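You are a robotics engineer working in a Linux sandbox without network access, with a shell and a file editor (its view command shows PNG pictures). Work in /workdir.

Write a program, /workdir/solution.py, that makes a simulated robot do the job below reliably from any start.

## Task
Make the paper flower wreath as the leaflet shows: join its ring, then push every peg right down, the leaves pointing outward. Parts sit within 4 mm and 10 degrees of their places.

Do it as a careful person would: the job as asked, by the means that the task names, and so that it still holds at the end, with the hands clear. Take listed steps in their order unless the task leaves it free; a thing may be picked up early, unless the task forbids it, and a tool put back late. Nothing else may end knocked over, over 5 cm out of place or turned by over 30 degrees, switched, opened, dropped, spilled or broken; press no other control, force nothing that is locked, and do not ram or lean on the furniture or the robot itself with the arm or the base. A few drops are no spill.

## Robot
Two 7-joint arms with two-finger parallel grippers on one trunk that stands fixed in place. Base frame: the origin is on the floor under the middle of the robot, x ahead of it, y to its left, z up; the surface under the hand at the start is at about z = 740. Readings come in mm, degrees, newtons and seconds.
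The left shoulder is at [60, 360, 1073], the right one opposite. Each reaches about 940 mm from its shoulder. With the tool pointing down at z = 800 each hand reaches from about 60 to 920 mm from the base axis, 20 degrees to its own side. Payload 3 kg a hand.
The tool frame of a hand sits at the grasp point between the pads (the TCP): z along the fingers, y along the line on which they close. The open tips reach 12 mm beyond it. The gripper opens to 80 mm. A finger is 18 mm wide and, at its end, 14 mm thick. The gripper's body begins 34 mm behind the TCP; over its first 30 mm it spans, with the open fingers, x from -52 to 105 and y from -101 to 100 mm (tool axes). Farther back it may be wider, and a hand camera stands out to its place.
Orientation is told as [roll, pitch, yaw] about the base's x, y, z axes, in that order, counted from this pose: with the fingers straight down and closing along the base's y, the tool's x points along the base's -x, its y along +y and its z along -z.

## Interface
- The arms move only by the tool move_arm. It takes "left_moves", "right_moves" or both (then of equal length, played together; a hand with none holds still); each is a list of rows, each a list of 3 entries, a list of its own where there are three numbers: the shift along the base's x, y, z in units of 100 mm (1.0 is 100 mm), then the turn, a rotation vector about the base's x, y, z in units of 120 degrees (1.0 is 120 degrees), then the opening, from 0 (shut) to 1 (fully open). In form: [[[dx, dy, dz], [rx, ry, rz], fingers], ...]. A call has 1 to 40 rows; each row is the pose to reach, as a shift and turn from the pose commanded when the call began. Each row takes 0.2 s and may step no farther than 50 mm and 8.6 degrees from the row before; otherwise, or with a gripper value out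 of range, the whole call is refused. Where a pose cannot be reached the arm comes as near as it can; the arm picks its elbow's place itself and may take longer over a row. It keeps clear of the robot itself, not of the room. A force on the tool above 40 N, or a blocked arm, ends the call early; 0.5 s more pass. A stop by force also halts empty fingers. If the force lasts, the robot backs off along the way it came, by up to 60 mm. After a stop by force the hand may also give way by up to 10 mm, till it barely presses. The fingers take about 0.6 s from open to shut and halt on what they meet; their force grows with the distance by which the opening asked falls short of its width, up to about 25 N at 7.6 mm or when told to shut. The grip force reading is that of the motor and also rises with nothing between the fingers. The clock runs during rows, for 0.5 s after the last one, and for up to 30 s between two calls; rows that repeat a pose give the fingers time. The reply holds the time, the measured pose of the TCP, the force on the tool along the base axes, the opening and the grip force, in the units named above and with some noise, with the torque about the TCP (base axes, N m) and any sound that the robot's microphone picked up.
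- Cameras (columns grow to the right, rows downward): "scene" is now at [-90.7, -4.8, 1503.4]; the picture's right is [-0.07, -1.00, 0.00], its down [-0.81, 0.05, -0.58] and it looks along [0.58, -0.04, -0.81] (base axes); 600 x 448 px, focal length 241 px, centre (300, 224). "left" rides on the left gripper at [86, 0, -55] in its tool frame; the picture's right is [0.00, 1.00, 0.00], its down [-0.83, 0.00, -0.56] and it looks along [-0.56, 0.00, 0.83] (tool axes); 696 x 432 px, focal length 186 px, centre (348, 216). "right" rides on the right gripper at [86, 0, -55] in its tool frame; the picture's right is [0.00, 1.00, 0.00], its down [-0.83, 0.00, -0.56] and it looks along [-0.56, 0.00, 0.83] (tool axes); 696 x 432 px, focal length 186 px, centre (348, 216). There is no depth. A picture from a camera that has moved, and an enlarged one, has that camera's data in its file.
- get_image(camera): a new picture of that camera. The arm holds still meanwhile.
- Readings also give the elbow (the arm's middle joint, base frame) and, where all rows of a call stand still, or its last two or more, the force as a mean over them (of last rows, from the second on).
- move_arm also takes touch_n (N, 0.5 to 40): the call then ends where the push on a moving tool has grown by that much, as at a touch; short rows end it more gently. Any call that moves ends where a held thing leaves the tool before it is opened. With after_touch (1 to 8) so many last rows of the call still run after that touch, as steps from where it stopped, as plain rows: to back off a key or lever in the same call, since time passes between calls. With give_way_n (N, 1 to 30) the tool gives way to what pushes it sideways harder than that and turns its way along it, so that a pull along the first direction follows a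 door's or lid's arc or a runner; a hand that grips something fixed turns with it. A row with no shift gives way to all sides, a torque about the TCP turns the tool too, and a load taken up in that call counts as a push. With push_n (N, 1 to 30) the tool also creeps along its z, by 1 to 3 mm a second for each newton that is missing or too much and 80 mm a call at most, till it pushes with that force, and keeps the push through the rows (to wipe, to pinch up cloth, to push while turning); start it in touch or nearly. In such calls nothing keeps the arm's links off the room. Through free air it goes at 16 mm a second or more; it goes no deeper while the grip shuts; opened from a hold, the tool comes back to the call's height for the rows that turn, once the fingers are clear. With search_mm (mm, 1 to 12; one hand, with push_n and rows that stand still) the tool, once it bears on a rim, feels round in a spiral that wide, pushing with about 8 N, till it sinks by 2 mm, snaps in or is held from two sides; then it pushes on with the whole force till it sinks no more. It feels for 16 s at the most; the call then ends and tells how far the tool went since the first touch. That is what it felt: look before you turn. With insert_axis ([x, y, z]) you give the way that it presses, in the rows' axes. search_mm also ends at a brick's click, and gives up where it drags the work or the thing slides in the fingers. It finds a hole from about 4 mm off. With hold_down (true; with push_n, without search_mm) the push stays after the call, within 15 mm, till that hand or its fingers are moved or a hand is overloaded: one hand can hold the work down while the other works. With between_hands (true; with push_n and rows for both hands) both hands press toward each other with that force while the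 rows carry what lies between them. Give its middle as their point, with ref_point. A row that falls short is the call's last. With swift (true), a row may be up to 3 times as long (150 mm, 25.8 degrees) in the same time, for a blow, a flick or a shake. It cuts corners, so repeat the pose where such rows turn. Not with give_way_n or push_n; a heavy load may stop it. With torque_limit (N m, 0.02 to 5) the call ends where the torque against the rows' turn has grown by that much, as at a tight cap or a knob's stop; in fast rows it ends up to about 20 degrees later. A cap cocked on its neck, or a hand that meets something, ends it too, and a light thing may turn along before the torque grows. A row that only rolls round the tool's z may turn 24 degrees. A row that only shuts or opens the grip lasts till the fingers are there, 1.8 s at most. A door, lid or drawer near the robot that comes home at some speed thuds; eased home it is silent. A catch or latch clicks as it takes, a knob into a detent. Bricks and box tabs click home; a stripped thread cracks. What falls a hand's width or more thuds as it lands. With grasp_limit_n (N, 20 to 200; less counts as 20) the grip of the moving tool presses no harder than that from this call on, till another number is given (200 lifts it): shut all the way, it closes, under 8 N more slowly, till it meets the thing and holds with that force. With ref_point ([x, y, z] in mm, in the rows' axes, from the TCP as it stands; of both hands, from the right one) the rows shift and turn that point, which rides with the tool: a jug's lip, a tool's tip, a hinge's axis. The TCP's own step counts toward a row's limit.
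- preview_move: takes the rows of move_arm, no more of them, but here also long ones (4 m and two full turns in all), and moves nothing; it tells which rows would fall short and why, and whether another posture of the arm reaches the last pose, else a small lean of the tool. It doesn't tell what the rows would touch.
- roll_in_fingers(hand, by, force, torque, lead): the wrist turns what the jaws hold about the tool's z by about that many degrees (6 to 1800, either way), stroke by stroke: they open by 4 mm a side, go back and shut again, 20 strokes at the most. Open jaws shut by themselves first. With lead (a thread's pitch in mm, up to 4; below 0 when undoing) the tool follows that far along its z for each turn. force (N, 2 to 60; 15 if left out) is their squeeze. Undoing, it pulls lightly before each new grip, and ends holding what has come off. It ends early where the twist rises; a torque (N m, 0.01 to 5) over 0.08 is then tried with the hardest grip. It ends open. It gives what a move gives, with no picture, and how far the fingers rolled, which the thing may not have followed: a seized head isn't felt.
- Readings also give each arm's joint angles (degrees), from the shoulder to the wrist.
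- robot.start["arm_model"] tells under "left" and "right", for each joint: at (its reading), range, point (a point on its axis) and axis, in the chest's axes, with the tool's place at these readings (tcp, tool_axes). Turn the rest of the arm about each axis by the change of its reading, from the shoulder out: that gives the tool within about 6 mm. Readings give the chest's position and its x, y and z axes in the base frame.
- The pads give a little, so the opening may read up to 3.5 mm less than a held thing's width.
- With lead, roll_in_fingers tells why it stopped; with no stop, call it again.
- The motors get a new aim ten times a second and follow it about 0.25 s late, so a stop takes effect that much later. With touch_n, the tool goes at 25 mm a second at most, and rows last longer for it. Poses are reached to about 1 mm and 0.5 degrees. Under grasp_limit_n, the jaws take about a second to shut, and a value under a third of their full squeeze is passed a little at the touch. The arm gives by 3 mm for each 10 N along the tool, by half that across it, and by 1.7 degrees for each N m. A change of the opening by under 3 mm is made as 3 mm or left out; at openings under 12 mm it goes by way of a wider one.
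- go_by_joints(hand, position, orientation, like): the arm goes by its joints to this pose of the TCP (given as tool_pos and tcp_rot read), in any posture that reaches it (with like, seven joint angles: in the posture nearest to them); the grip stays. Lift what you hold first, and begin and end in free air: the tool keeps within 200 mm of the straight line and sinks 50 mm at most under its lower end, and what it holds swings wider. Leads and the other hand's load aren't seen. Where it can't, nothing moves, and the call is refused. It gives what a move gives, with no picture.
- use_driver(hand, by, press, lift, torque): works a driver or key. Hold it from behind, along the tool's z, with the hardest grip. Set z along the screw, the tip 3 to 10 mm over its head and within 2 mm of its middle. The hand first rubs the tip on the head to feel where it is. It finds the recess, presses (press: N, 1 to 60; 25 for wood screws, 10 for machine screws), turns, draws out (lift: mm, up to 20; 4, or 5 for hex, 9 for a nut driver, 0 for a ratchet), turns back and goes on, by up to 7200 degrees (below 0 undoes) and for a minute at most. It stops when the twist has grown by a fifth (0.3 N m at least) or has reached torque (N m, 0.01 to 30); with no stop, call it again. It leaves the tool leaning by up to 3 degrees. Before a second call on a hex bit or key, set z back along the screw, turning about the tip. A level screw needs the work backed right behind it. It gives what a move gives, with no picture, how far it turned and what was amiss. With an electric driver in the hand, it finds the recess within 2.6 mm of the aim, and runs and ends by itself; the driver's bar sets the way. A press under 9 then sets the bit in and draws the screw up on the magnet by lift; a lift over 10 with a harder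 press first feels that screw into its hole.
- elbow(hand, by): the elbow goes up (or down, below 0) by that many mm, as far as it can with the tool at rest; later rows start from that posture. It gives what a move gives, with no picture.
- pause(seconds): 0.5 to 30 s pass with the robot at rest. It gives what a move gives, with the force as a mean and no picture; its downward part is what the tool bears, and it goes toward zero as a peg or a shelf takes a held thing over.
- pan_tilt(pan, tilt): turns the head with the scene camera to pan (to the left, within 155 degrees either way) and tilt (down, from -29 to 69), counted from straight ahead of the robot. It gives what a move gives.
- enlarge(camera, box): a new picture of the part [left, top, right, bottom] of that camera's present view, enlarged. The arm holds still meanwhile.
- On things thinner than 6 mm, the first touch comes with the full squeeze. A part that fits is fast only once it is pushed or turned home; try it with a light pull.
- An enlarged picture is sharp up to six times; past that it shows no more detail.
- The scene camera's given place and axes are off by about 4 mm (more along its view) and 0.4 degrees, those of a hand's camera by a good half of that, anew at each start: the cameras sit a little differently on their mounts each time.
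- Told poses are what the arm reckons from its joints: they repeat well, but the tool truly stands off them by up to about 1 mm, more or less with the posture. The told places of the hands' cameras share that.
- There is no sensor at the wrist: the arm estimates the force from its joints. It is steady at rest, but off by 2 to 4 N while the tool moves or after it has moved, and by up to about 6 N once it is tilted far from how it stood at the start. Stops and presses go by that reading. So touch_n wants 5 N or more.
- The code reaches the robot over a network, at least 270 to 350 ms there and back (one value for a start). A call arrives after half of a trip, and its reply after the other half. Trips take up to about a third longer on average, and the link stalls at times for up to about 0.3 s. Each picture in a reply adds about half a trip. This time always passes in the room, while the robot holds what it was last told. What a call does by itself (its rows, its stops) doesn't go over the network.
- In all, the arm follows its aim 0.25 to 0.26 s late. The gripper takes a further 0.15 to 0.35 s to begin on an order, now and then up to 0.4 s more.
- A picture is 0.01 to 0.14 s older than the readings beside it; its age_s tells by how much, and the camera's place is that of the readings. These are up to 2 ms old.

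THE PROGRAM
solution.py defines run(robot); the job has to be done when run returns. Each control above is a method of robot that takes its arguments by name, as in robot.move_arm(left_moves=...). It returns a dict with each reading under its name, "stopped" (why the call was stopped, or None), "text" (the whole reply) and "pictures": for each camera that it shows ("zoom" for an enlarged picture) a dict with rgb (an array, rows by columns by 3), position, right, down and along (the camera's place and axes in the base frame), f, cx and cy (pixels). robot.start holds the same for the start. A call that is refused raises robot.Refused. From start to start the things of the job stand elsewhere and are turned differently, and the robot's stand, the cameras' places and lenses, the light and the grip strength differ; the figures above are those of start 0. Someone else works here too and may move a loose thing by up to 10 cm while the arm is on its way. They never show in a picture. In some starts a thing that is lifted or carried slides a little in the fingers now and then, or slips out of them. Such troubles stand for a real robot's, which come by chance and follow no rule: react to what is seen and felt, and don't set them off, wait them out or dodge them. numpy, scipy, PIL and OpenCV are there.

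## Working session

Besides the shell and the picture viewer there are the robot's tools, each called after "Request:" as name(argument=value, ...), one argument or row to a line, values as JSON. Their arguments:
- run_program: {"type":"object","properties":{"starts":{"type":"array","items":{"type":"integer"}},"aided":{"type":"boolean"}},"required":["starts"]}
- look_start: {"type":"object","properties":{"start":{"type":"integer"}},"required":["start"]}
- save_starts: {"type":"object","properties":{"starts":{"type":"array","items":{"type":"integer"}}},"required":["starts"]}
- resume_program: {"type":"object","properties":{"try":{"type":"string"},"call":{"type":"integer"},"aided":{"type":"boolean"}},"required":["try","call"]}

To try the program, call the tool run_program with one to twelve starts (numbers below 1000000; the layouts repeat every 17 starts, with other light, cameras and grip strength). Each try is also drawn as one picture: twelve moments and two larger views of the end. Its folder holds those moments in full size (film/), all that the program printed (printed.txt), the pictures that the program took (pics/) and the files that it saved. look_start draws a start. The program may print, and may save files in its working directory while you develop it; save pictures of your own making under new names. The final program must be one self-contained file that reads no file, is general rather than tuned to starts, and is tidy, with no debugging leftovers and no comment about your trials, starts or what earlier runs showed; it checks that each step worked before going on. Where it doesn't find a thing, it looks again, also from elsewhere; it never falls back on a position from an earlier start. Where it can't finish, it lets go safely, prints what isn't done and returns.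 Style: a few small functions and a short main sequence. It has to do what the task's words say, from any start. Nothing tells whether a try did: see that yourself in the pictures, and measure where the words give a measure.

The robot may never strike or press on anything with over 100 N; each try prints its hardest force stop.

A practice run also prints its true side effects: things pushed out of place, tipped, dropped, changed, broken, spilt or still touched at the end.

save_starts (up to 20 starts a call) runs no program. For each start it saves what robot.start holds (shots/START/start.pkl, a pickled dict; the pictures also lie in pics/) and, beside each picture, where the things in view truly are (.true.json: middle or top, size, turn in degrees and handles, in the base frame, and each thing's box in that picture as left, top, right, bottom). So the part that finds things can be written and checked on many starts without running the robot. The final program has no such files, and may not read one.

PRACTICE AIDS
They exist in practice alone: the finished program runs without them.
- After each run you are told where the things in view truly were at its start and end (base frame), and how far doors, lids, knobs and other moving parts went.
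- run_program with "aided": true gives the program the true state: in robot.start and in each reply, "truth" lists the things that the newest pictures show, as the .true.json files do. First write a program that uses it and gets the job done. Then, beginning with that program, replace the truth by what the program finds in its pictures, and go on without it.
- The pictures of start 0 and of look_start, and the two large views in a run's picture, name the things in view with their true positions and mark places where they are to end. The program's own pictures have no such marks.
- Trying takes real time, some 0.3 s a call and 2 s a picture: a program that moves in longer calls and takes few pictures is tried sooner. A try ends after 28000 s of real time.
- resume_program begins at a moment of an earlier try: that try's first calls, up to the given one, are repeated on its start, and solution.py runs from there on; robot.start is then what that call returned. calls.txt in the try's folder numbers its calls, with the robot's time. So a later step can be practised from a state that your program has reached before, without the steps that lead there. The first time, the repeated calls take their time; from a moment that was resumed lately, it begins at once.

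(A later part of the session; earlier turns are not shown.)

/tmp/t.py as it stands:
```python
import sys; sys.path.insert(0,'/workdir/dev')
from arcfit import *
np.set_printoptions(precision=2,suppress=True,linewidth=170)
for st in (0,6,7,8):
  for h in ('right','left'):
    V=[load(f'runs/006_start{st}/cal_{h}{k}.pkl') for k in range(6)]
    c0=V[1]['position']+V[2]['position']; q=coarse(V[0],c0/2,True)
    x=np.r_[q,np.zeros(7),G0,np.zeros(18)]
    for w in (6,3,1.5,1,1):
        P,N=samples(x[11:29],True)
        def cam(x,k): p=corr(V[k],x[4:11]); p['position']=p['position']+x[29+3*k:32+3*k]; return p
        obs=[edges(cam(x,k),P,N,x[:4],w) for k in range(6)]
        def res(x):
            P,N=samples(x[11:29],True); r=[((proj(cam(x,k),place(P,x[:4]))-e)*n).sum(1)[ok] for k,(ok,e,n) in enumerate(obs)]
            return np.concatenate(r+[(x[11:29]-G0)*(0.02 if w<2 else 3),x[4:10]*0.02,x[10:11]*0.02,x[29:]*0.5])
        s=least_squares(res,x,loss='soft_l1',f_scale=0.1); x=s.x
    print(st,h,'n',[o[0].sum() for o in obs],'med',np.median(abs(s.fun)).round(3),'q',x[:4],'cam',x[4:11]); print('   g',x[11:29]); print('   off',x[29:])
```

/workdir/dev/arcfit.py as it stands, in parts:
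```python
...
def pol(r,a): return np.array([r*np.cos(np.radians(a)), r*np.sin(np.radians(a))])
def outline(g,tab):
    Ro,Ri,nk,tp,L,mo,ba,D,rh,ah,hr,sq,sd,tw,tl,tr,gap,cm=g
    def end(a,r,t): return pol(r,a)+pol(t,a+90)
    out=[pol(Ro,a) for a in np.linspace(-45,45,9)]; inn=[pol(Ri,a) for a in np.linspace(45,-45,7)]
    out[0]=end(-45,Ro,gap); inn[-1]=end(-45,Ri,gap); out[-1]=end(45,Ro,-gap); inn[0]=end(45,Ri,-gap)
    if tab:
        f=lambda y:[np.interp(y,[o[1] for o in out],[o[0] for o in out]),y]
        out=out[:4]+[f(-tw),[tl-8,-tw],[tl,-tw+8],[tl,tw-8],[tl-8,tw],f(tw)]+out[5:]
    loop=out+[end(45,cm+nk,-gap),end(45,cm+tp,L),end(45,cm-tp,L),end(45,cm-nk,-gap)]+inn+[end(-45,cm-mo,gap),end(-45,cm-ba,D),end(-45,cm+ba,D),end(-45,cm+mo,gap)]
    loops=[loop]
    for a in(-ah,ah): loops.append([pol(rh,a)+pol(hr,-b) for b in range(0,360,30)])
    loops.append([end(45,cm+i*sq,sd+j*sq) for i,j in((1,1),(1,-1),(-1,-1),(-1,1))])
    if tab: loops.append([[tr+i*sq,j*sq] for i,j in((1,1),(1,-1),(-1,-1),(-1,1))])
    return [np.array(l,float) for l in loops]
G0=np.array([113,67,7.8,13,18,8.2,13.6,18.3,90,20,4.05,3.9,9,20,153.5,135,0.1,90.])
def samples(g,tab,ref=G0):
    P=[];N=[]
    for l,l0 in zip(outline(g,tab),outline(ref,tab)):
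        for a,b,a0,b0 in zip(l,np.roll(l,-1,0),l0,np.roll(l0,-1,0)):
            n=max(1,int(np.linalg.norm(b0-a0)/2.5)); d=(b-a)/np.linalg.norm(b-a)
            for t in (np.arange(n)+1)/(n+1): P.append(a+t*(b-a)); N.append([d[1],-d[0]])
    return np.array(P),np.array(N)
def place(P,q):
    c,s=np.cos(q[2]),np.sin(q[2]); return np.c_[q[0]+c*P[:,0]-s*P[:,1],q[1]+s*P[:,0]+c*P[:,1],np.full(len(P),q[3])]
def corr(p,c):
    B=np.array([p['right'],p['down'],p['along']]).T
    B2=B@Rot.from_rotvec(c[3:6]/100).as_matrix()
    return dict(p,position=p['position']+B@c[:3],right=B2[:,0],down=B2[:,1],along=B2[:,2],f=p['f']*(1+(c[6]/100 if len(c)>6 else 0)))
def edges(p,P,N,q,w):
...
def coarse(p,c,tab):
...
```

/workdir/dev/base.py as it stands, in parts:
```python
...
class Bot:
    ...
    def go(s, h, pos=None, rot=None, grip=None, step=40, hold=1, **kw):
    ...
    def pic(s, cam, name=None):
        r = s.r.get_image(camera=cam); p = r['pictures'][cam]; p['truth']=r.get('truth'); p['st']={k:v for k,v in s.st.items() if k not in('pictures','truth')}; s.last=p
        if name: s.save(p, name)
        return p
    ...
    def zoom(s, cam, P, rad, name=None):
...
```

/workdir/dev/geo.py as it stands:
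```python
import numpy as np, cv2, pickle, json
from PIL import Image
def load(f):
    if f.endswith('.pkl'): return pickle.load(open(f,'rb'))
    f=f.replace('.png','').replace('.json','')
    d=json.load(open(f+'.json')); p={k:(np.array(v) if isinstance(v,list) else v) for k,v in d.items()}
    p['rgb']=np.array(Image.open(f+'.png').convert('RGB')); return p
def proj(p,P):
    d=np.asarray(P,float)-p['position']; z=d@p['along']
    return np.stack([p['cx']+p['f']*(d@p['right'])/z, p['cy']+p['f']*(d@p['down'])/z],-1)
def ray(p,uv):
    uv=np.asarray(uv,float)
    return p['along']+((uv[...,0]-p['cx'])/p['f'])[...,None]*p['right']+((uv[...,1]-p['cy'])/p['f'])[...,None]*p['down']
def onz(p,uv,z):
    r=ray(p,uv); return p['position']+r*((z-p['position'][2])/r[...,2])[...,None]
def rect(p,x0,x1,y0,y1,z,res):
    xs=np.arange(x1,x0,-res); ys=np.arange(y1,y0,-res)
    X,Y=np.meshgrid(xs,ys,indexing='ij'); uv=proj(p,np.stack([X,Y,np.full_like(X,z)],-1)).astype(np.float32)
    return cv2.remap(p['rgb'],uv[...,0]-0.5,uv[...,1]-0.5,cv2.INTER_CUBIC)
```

View /tmp/a.png

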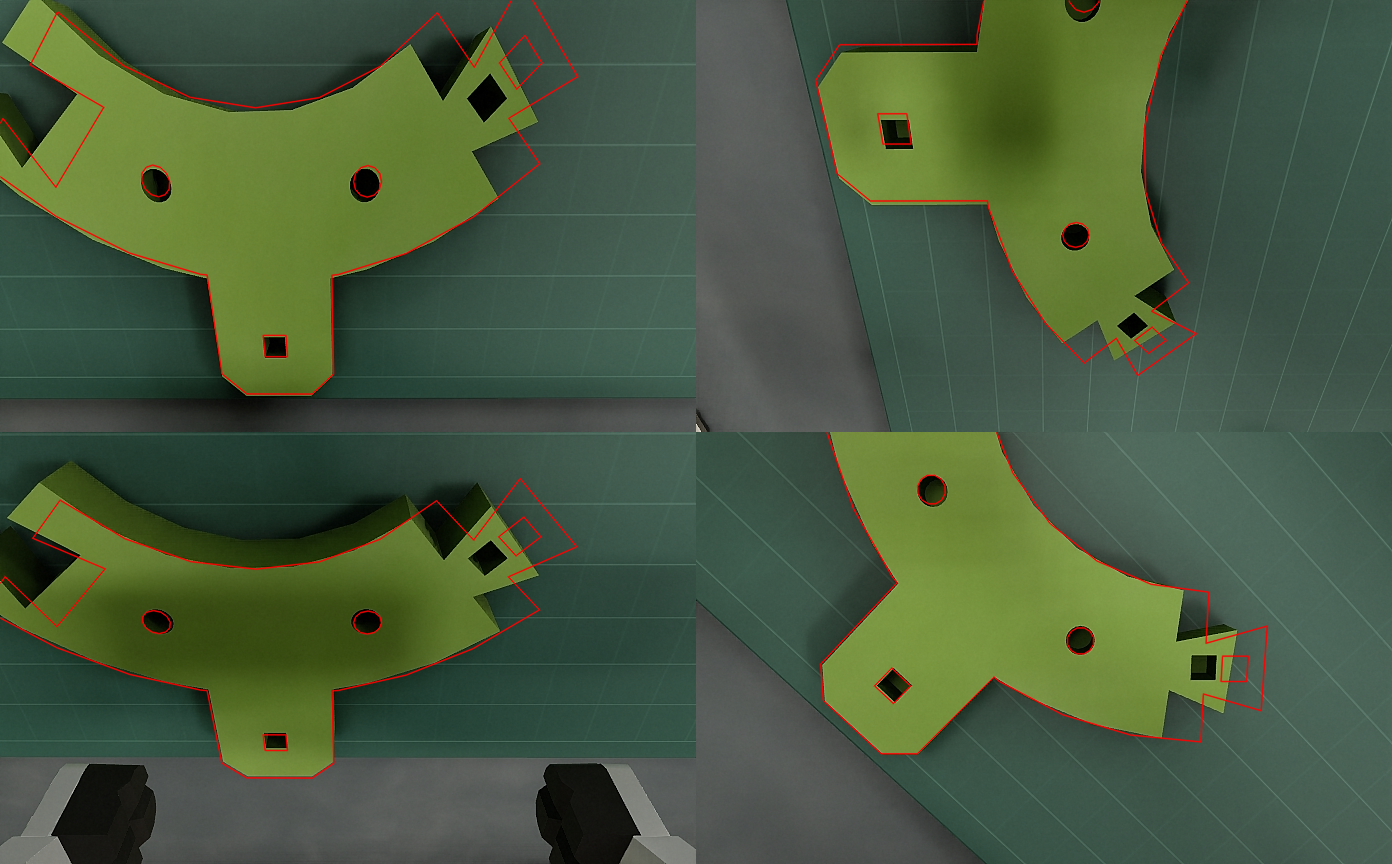

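```bash
cd /workdir; python3 - <<'EOF'
s=open('dev/arcfit.py').read()
a=s.index("    Ro,Ri,nk"); b=s.index("    if tab:\n")
s=s[:a]+'''    Ro,Ri,nk,tp,L,mo,ba,D,rh,ah,hr,sq,sd,tw,tl,tr,gap,cm,o=g
    def end(a,r,t): return pol(r,a)+pol(t+o,a+90)
    sh=lambda r,t:np.degrees(np.arcsin(t/r))
    out=[pol(Ro,a) for a in np.linspace(-45+sh(Ro,o+gap),45+sh(Ro,o-gap),9)]; inn=[pol(Ri,a) for a in np.linspace(45+sh(Ri,o-gap),-45+sh(Ri,o+gap),7)]
'''+s[b:]
s=s.replace("out=out[:4]+[f(-tw)","out=[o_ for o_ in out if o_[1]<-21]+[f(-tw)").replace("f(tw)]+out[5:]","f(tw)]+[o_ for o_ in out if o_[1]>21]").replace("0.1,90.])","0.1,90.,-9])")
open('dev/arcfit.py','w').write(s)
t=open('/tmp/t.py').read().replace('11:29','11:30').replace('29+3','30+3').replace('32+3','33+3').replace('29:','30:').replace("o[0].sum()","int(o[0].sum())").replace("; print('   off',x[30:])","; print('   off',abs(x[30:]).max().round(2), np.degrees(x[2]).round(2))")
open('/tmp/t.py','w').write(t)
EOF
python3 /tmp/t.py
```

```text
0 right n [225, 166, 215, 231, 184, 231] med 0.055 q [456.12 -25.28   0.   767.7 ] cam [ 0.51 -0.23 -3.31 -0.19 -0.07  0.18  0.26]
   g [112.53  66.45   8.08  13.15  16.51   9.33  12.91  16.95  89.42  20.07   4.5    3.83   8.05  20.03 153.28 134.32  -0.05  90.26  -7.82]
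   off 0.23 0.07
0 left n [218, 219, 157, 230, 226, 232] med 0.059 q [455.24 -24.72   0.   766.61] cam [-1.46  2.33  0.47 -0.35 -0.03  0.32  0.11]
   g [112.43  66.41   8.36  12.72  16.43   9.26  12.88  16.88  89.36  20.06   4.48   3.81   8.    20.   153.14 134.19  -0.04  90.17  -7.8 ]
   off 0.29 0.01
6 right n [227, 174, 194, 229, 213, 232] med 0.069 q [654.85 -24.42  -0.   768.06] cam [ 2.69 -0.61 -3.08  0.15 -0.22  0.18  0.09]
   g [112.72  66.49   8.27  13.22  16.32   9.09  13.02  16.86  89.55  20.05   4.32   3.67   7.89  20.08 153.41 134.38  -0.04  90.41  -7.73]
   off 0.38 -0.04
6 left n [227, 226, 157, 231, 240, 217] med 0.066 q [654.69 -25.2    0.   765.86] cam [-0.86 -2.47 -1.57 -0.09 -0.11 -0.54 -0.06]
   g [112.68  66.56   8.22  13.31  16.63   9.19  12.74  16.86  89.56  20.03   4.37   3.71   7.88  20.03 153.32 134.34  -0.02  90.39  -7.79]
   off 0.44 0.25
7 right n [219, 161, 209, 228, 182, 217] med 0.071 q [505.51 -25.42  -0.   768.25] cam [-3.   -0.45  0.56  0.08  0.18  0.05  0.11]
   g [112.45  66.27   8.29  13.28  16.31   9.19  12.62  16.71  89.28  20.06   4.29   3.61   7.84  20.1  153.09 134.03  -0.18  90.06  -7.62]
   off 0.35 -0.21
7 left n [220, 216, 161, 228, 232, 205] med 0.068 q [506.41 -24.33  -0.   766.24] cam [-0.67  1.01  1.53  0.51  0.09  0.07  0.21]
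   g [112.33  66.2    8.31  13.23  16.33   9.1   12.63  16.67  89.19  20.06   4.28   3.62   7.85  20.07 152.94 133.91  -0.18  89.96  -7.65]
   off 0.34 -0.02
8 right n [228, 166, 215, 228, 185, 201] med 0.064 q [455.5  124.51  -0.   767.97] cam [-2.22  0.25 -3.11 -0.13  0.07  0.31  0.04]
   g [112.31  66.23   8.2   13.19  16.35   9.23  12.75  16.7   89.19  20.07   4.38   3.73   7.88  20.04 152.94 133.94  -0.19  90.02  -7.66]
   off 0.29 -0.06
8 left n [219, 216, 164, 228, 230, 197] med 0.063 q [457.05 125.49   0.   766.91] cam [-0.2  -1.16  2.43 -0.07  0.32  0.51  0.24]
   g [112.32  66.26   8.2   13.11  16.23   9.16  12.71  16.75  89.21  20.06   4.39   3.74   7.89  20.02 153.01 134.    -0.11  89.99  -7.65]
   off 0.3 0.11
```

```bash
cd /workdir; cat > /tmp/t3.py <<'EOF'
import sys; sys.path.insert(0,'/workdir/dev')
from arcfit import *
np.set_printoptions(precision=2,suppress=True,linewidth=170)
G=np.array([112,66,8.2,13.1,16,9.1,12.8,16.5,89,20,4.4,3.8,8,20,153,134,0,89.5,-7.8])
acc=[]
for st,h in((0,'right'),(0,'left'),(8,'left'),(8,'right')):
    V=[load(f'runs/006_start{st}/cal_{h}{k}.pkl') for k in range(6)]
    c0=V[1]['position']+V[2]['position']; q=coarse(V[0],c0/2,True)
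    x=np.r_[q,np.zeros(7),np.zeros(18)]
    P,N=samples(G,True,G)
    def cam(x,k): p=corr(V[k],x[4:11]); p['position']=p['position']+x[11+3*k:14+3*k]; return p
    for w in (6,3,1.5,1,1):
        obs=[edges(cam(x,k),P,N,x[:4],w) for k in range(6)]
        def res(x):
            r=[((proj(cam(x,k),place(P,x[:4]))-e)*n).sum(1)[ok] for k,(ok,e,n) in enumerate(obs)]
            return np.concatenate(r+[x[4:10]*0.02,x[10:11]*5,x[11:]*0.5])
        s=least_squares(res,x,loss='soft_l1',f_scale=0.1); x=s.x
    for k in range(6):
        p=cam(x,k); r=0.1
        im=rect(p,x[0]+30,x[0]+160,x[1]-95,x[1]+95,x[3],r)
        ok,e,n=obs[k]; d=-((proj(p,place(P,x[:4]))-e)*n).sum(1); d[~ok]=np.nan; acc.append(d)
d=np.nanmedian(acc,0)
i=0
for l in outline(G,True):
    for a,b in zip(l,np.roll(l,-1,0)):
        n=max(1,int(np.linalg.norm(b-a)/2.5)); print(a,d[i:i+n]) if np.linalg.norm(b-a)>3 else None; i+=n
EOF
python3 /tmp/t3.py 2>&1 | grep -v Warn
```

```text
  d=np.nanmedian(acc,0)
[ 73.49 -84.52] [-0.2  -0.12 -0.04  0.04  0.01  0.08  0.19 -0.03]
[ 88.57 -68.56] [-0.29 -0.2  -0.1   0.    0.09  0.18  0.26  0.03]
[100.24 -49.96] [-0.26 -0.17 -0.1  -0.01  0.08  0.15  0.23  0.09]
[108.06 -29.45] [-0.03  0.13  0.32]
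[109.66 -20.  ] [ 0.   -0.    0.    0.02  0.01  0.02  0.02  0.02  0.02  0.03  0.03  0.03  0.03  0.03]
[145. -20.] [-0.13 -0.12 -0.12 -0.1 ]
[153. -12.] [-0.17 -0.17 -0.17 -0.17 -0.17 -0.17 -0.16 -0.16 -0.14]
[153.  12.] [-0.16 -0.18 -0.16 -0.16]
[145.  20.] [-0.06 -0.05 -0.03 -0.02 -0.01 -0.    0.01 -0.02 -0.    0.01  0.01  0.01  0.03  0.05]
[109.76  20.  ] [0.37 0.34 0.33 0.31 0.28 0.02]
[106.21  35.55] [-0.26 -0.17 -0.08  0.    0.08  0.17  0.28  0.05]
[97.23 55.59] [-0.26 -0.16 -0.08  0.    0.09  0.18  0.26   nan]
[84.52 73.49] [  nan   nan -0.86 -0.6   0.25]
[74.6  63.57] [-0.35 -0.12  0.13  0.38  0.63  0.79]
[66.75 78.35] [-0.61 -0.41 -0.18  0.07  0.32  0.54  0.67  0.73  0.81  1.23]
[48.22 59.82] [-0.83 -0.78 -0.67 -0.44 -0.18  0.08]
[63.   51.97] [-0.39 -0.12  0.19  0.32  0.57  0.71]
[51.86 40.83] [-0.03 -0.04 -0.07 -0.1  -0.12 -0.15]
[60.66 26.01] [ 0.01 -0.02 -0.06 -0.09 -0.12 -0.15]
[65.32  9.43] [ 0.02 -0.02 -0.04 -0.08 -0.12 -0.13]
[65.54 -7.8 ] [ 0.04  0.02 -0.   -0.04 -0.07 -0.17]
[ 61.29 -24.5 ] [-0.01 -0.05 -0.08 -0.1  -0.15 -0.19]
[ 52.86 -39.52] [-0.05 -0.05 -0.1  -0.13 -0.07 -0.02]
[ 40.83 -51.86] [-0.51 -0.29 -0.02  0.24  0.49]
[ 51.34 -62.37] [0.16 0.19 0.29 0.32 0.39 0.45]
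[ 60.39 -48.08] [-0.94 -0.74 -0.7  -0.62 -0.44 -0.21  0.04  0.25  0.48  0.65]
[ 78.49 -66.19] [-1.09 -0.93 -0.62 -0.19  0.09  0.52]
[ 64.21 -75.24] [nan nan nan nan nan]
[63.14 68.8 ] [0.44 0.43 0.41]
[68.52 63.43] [0.12 0.07 0.09]
[63.14 58.05] [-0.42 -0.41 -0.41]
[57.77 63.43] [-0.05 -0.06 -0.06]
[137.8   3.8] [0.24 0.23 0.22]
[137.8  -3.8] [-0.   -0.   -0.01]
[130.2  -3.8] [-0.19 -0.19 -0.2 ]
[130.2   3.8] [0.08 0.06 0.06]
```

```bash
cd /workdir; python3 - <<'EOF'
s=open('dev/arcfit.py').read()
a=s.index("    def end(a"); b=s.index("    if tab:\n")
s=s[:a]+'''    def end(a,r,t): return pol(r,a+o)+pol(t,a+o+90)
    sh=lambda r,t:o+np.degrees(np.arcsin(t/r))
    out=[pol(Ro,a) for a in np.linspace(-45+sh(Ro,gap),45+sh(Ro,-gap),9)]; inn=[pol(Ri,a) for a in np.linspace(45+sh(Ri,-gap),-45+sh(Ri,gap),7)]
'''+s[b:]
s=s.replace("[end(45,cm+i*sq,sd+j*sq)","[pol(rh+i*sq,45)+pol(sd+j*sq,135)")
import re
s=re.sub(r"G0=np.array\(.*\)","G0=np.array([112,66,8,13,16,8.6,13.6,16.5,89,20,4.4,3.8,0,20,153,134,0.1,89,-5.])",s)
open('dev/arcfit.py','w').write(s)
EOF
python3 /tmp/t.py | grep -v off; sed -i 's/^G=np.array.*/G=G0/' /tmp/t3.py; python3 /tmp/t3.py 2>&1 | grep -v Warn | cut -c1-90
```

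```text
0 right n [225, 171, 217, 229, 189, 228] med 0.026 q [455.96 -25.27   0.   767.94] cam [ 0.59  0.05 -3.36 -0.11 -0.1   0.13  0.14]
   g [112.64  66.62   7.54  13.03  17.93   7.97  13.71  18.63  89.62  20.04   4.5    3.83   0.11  20.04 153.48 134.51   0.02  89.65  -6.03]
0 left n [219, 222, 162, 229, 236, 228] med 0.023 q [455.1  -24.76   0.   766.78] cam [-1.4   2.55  0.55 -0.28 -0.04  0.23 -0.03]
   g [112.53  66.57   7.54  13.01  17.83   8.    13.66  18.61  89.54  20.03   4.48   3.81   0.08  20.01 153.32 134.36   0.06  89.56  -6.01]
6 right n [227, 178, 199, 227, 217, 230] med 0.033 q [654.7  -24.42  -0.   768.16] cam [ 2.62 -0.48 -2.97  0.19 -0.17  0.11  0.  ]
   g [112.77  66.62   7.7   13.12  17.87   7.78  13.48  18.6   89.7   20.01   4.31   3.67   0.05  20.08 153.54 134.51   0.01  89.72  -6.02]
6 left n [228, 221, 162, 228, 240, 217] med 0.033 q [654.6  -25.13   0.   765.75] cam [-0.77 -2.6  -1.7  -0.11 -0.2  -0.51  0.15]
   g [112.61  66.6    7.63  13.09  17.85   7.88  13.52  18.6   89.6   20.01   4.36   3.72   0.01  20.01 153.27 134.32   0.04  89.62  -6.04]
7 right n [220, 164, 210, 227, 185, 213] med 0.037 q [505.42 -25.4   -0.   768.53] cam [-2.93 -0.04  0.49  0.21  0.16  0.01  0.02]
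   g [112.48  66.39   7.73  13.13  17.85   7.81  13.46  18.43  89.41  20.03   4.29   3.62   0.11  20.1  153.17 134.13  -0.08  89.42  -6.  ]
7 left n [221, 217, 164, 226, 239, 206] med 0.037 q [506.29 -24.34   0.   766.4 ] cam [-0.6   1.3   1.63  0.62  0.06  0.01  0.04]
   g [112.38  66.32   7.73  13.11  17.85   7.85  13.45  18.39  89.34  20.03   4.28   3.62   0.12  20.08 153.06 134.05  -0.06  89.35  -5.99]
8 right n [227, 170, 216, 230, 188, 201] med 0.031 q [455.35 124.52  -0.   768.19] cam [-2.13  0.59 -3.11 -0.02  0.02  0.27 -0.09]
   g [112.4   66.38   7.62  13.05  17.87   7.9   13.56  18.47  89.37  20.04   4.38   3.73   0.12  20.04 153.11 134.11  -0.04  89.41  -6.  ]
8 left n [220, 217, 168, 227, 237, 195] med 0.028 q [456.93 125.45   0.   767.05] cam [-0.19 -0.96  2.66  0.    0.33  0.42 -0.01]
   g [112.39  66.39   7.61  13.04  17.85   7.94  13.58  18.47  89.36  20.04   4.39   3.75   0.14  20.03 153.16 134.15  -0.    89.41  -5.99]
  d=np.nanmedian(acc,0)
[ 72.07 -85.73] [-0.13 -0.07 -0.04  0.    0.01 -0.01  0.05  0.1 ]
[ 87.39 -70.04] [-0.13 -0.12 -0.08 -0.01  0.05  0.07  0.14  0.17]
[ 99.37 -51.67] [-0.15 -0.11 -0.08 -0.04  0.    0.06  0.08  0.13]
[107.53 -31.32] [-0.04  0.1   0.22  0.34]
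[109.65 -20.  ] [0.01 0.01 0.01 0.02 0.03 0.03 0.04 0.03 0.03 0.03 0.04 0.04 0.03 0.03]
[145. -20.] [-0.12 -0.1  -0.11 -0.08]
[153. -12.] [-0.17 -0.17 -0.17 -0.16 -0.16 -0.16 -0.2  -0.18 -0.17]
[153.  12.] [-0.18 -0.2  -0.19 -0.18]
[145.  20.] [-0.04 -0.04 -0.05 -0.02 -0.02 -0.   -0.01 -0.02 -0.01 -0.01  0.   -0.01  0.  
[109.69  20.  ] [0.35 0.3  0.24 0.18 0.11]
[106.83  33.63] [-0.18 -0.16 -0.12 -0.07 -0.03 -0.01  0.05  0.09]
[98.23 53.8 ] [-0.22 -0.17 -0.13 -0.09 -0.06 -0.01  0.02  0.09]
[85.86 71.92] [-0.9  -0.82 -0.62 -0.4  -0.95]
[74.37 62.27] [0.06 0.09 0.12 0.16 0.18 0.23]
[67.85 77.82] [0.18 0.25 0.25 0.3  0.34 0.39 0.43 0.48 0.5  0.52]
[47.93 61.11] [-0.41 -0.36 -0.32 -0.26 -0.19 -0.14]
[62.11 51.99] [-0.74 -0.72 -0.71 -0.69 -0.7  -0.72]
[50.62 42.35] [-0.14 -0.09 -0.05  0.    0.05  0.09]
[59.84 27.83] [-0.12 -0.08 -0.04 -0.    0.05  0.08]
[65.   11.43] [-0.15 -0.11 -0.06 -0.02  0.01  0.06]
[65.75 -5.75] [-0.16 -0.11 -0.08  0.    0.04  0.07]
[ 62.03 -22.54] [-0.22 -0.19 -0.13 -0.11 -0.05 -0.02]
[ 54.1 -37.8] [-0.26 -0.23 -0.16 -0.13 -0.1   0.04]
[ 42.5  -50.49] [1.35 1.38 1.39 1.41 1.43]
[ 51.76 -61.53] [0.26 0.31 0.33 0.37 0.4  0.45]
[ 61.11 -47.15] [-0.43 -0.41 -0.35 -0.34 -0.27 -0.25 -0.23 -0.2  -0.19 -0.17]
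[ 78.59 -67.99] [-0.17 -0.12 -0.06 -0.07 -0.16 -0.07]
[ 62.81 -74.7 ] [ 1.  1. nan nan nan]
[62.93 68.31] [ 0.   -0.   -0.01]
[68.31 62.93] [0.31 0.27 0.28]
[62.93 57.56] [0.02 0.02 0.02]
[57.56 62.93] [-0.19 -0.2  -0.21]
[137.8   3.8] [0.27 0.23 0.23]
[137.8  -3.8] [-0.01  0.   -0.01]
[130.2  -3.8] [-0.22 -0.22 -0.23]
[130.2   3.8] [0.09 0.08 0.07]
```

```bash
cd /workdir
cat dev/base.py > solution.py; cat >> solution.py <<'EOF'
def run(robot):
    b = Bot(robot); b.rep=lambda *a:None
    b.go('left', [380, 360, 1220]); b.go('right', [380, -330, 1220])
    b.st=robot.pan_tilt(pan=0,tilt=50)
    b.pic('scene','sc'); b.zoom('scene',[560,300,750],250,'sc_l'); b.zoom('scene',[560,-200,750],250,'sc_r');  b.zoom('scene',[600,50,750],380,'sc_m')
    if robot.start['left_tool_pos'][0]==505.7:
        for rows in ([[[3,0,-3],[0,0,0],1]], [[[3,0,-3],[0,0,0],1],[[8,0,-3],[0,0,0],1]], [[[1,0,-3],[0,0,-1.2],1]]):
            r=robot.preview_move(right_moves=rows); print({k:v for k,v in r.items() if k!='truth'})
        print(b.st['text'])
EOF
```

```text
(no output)
```

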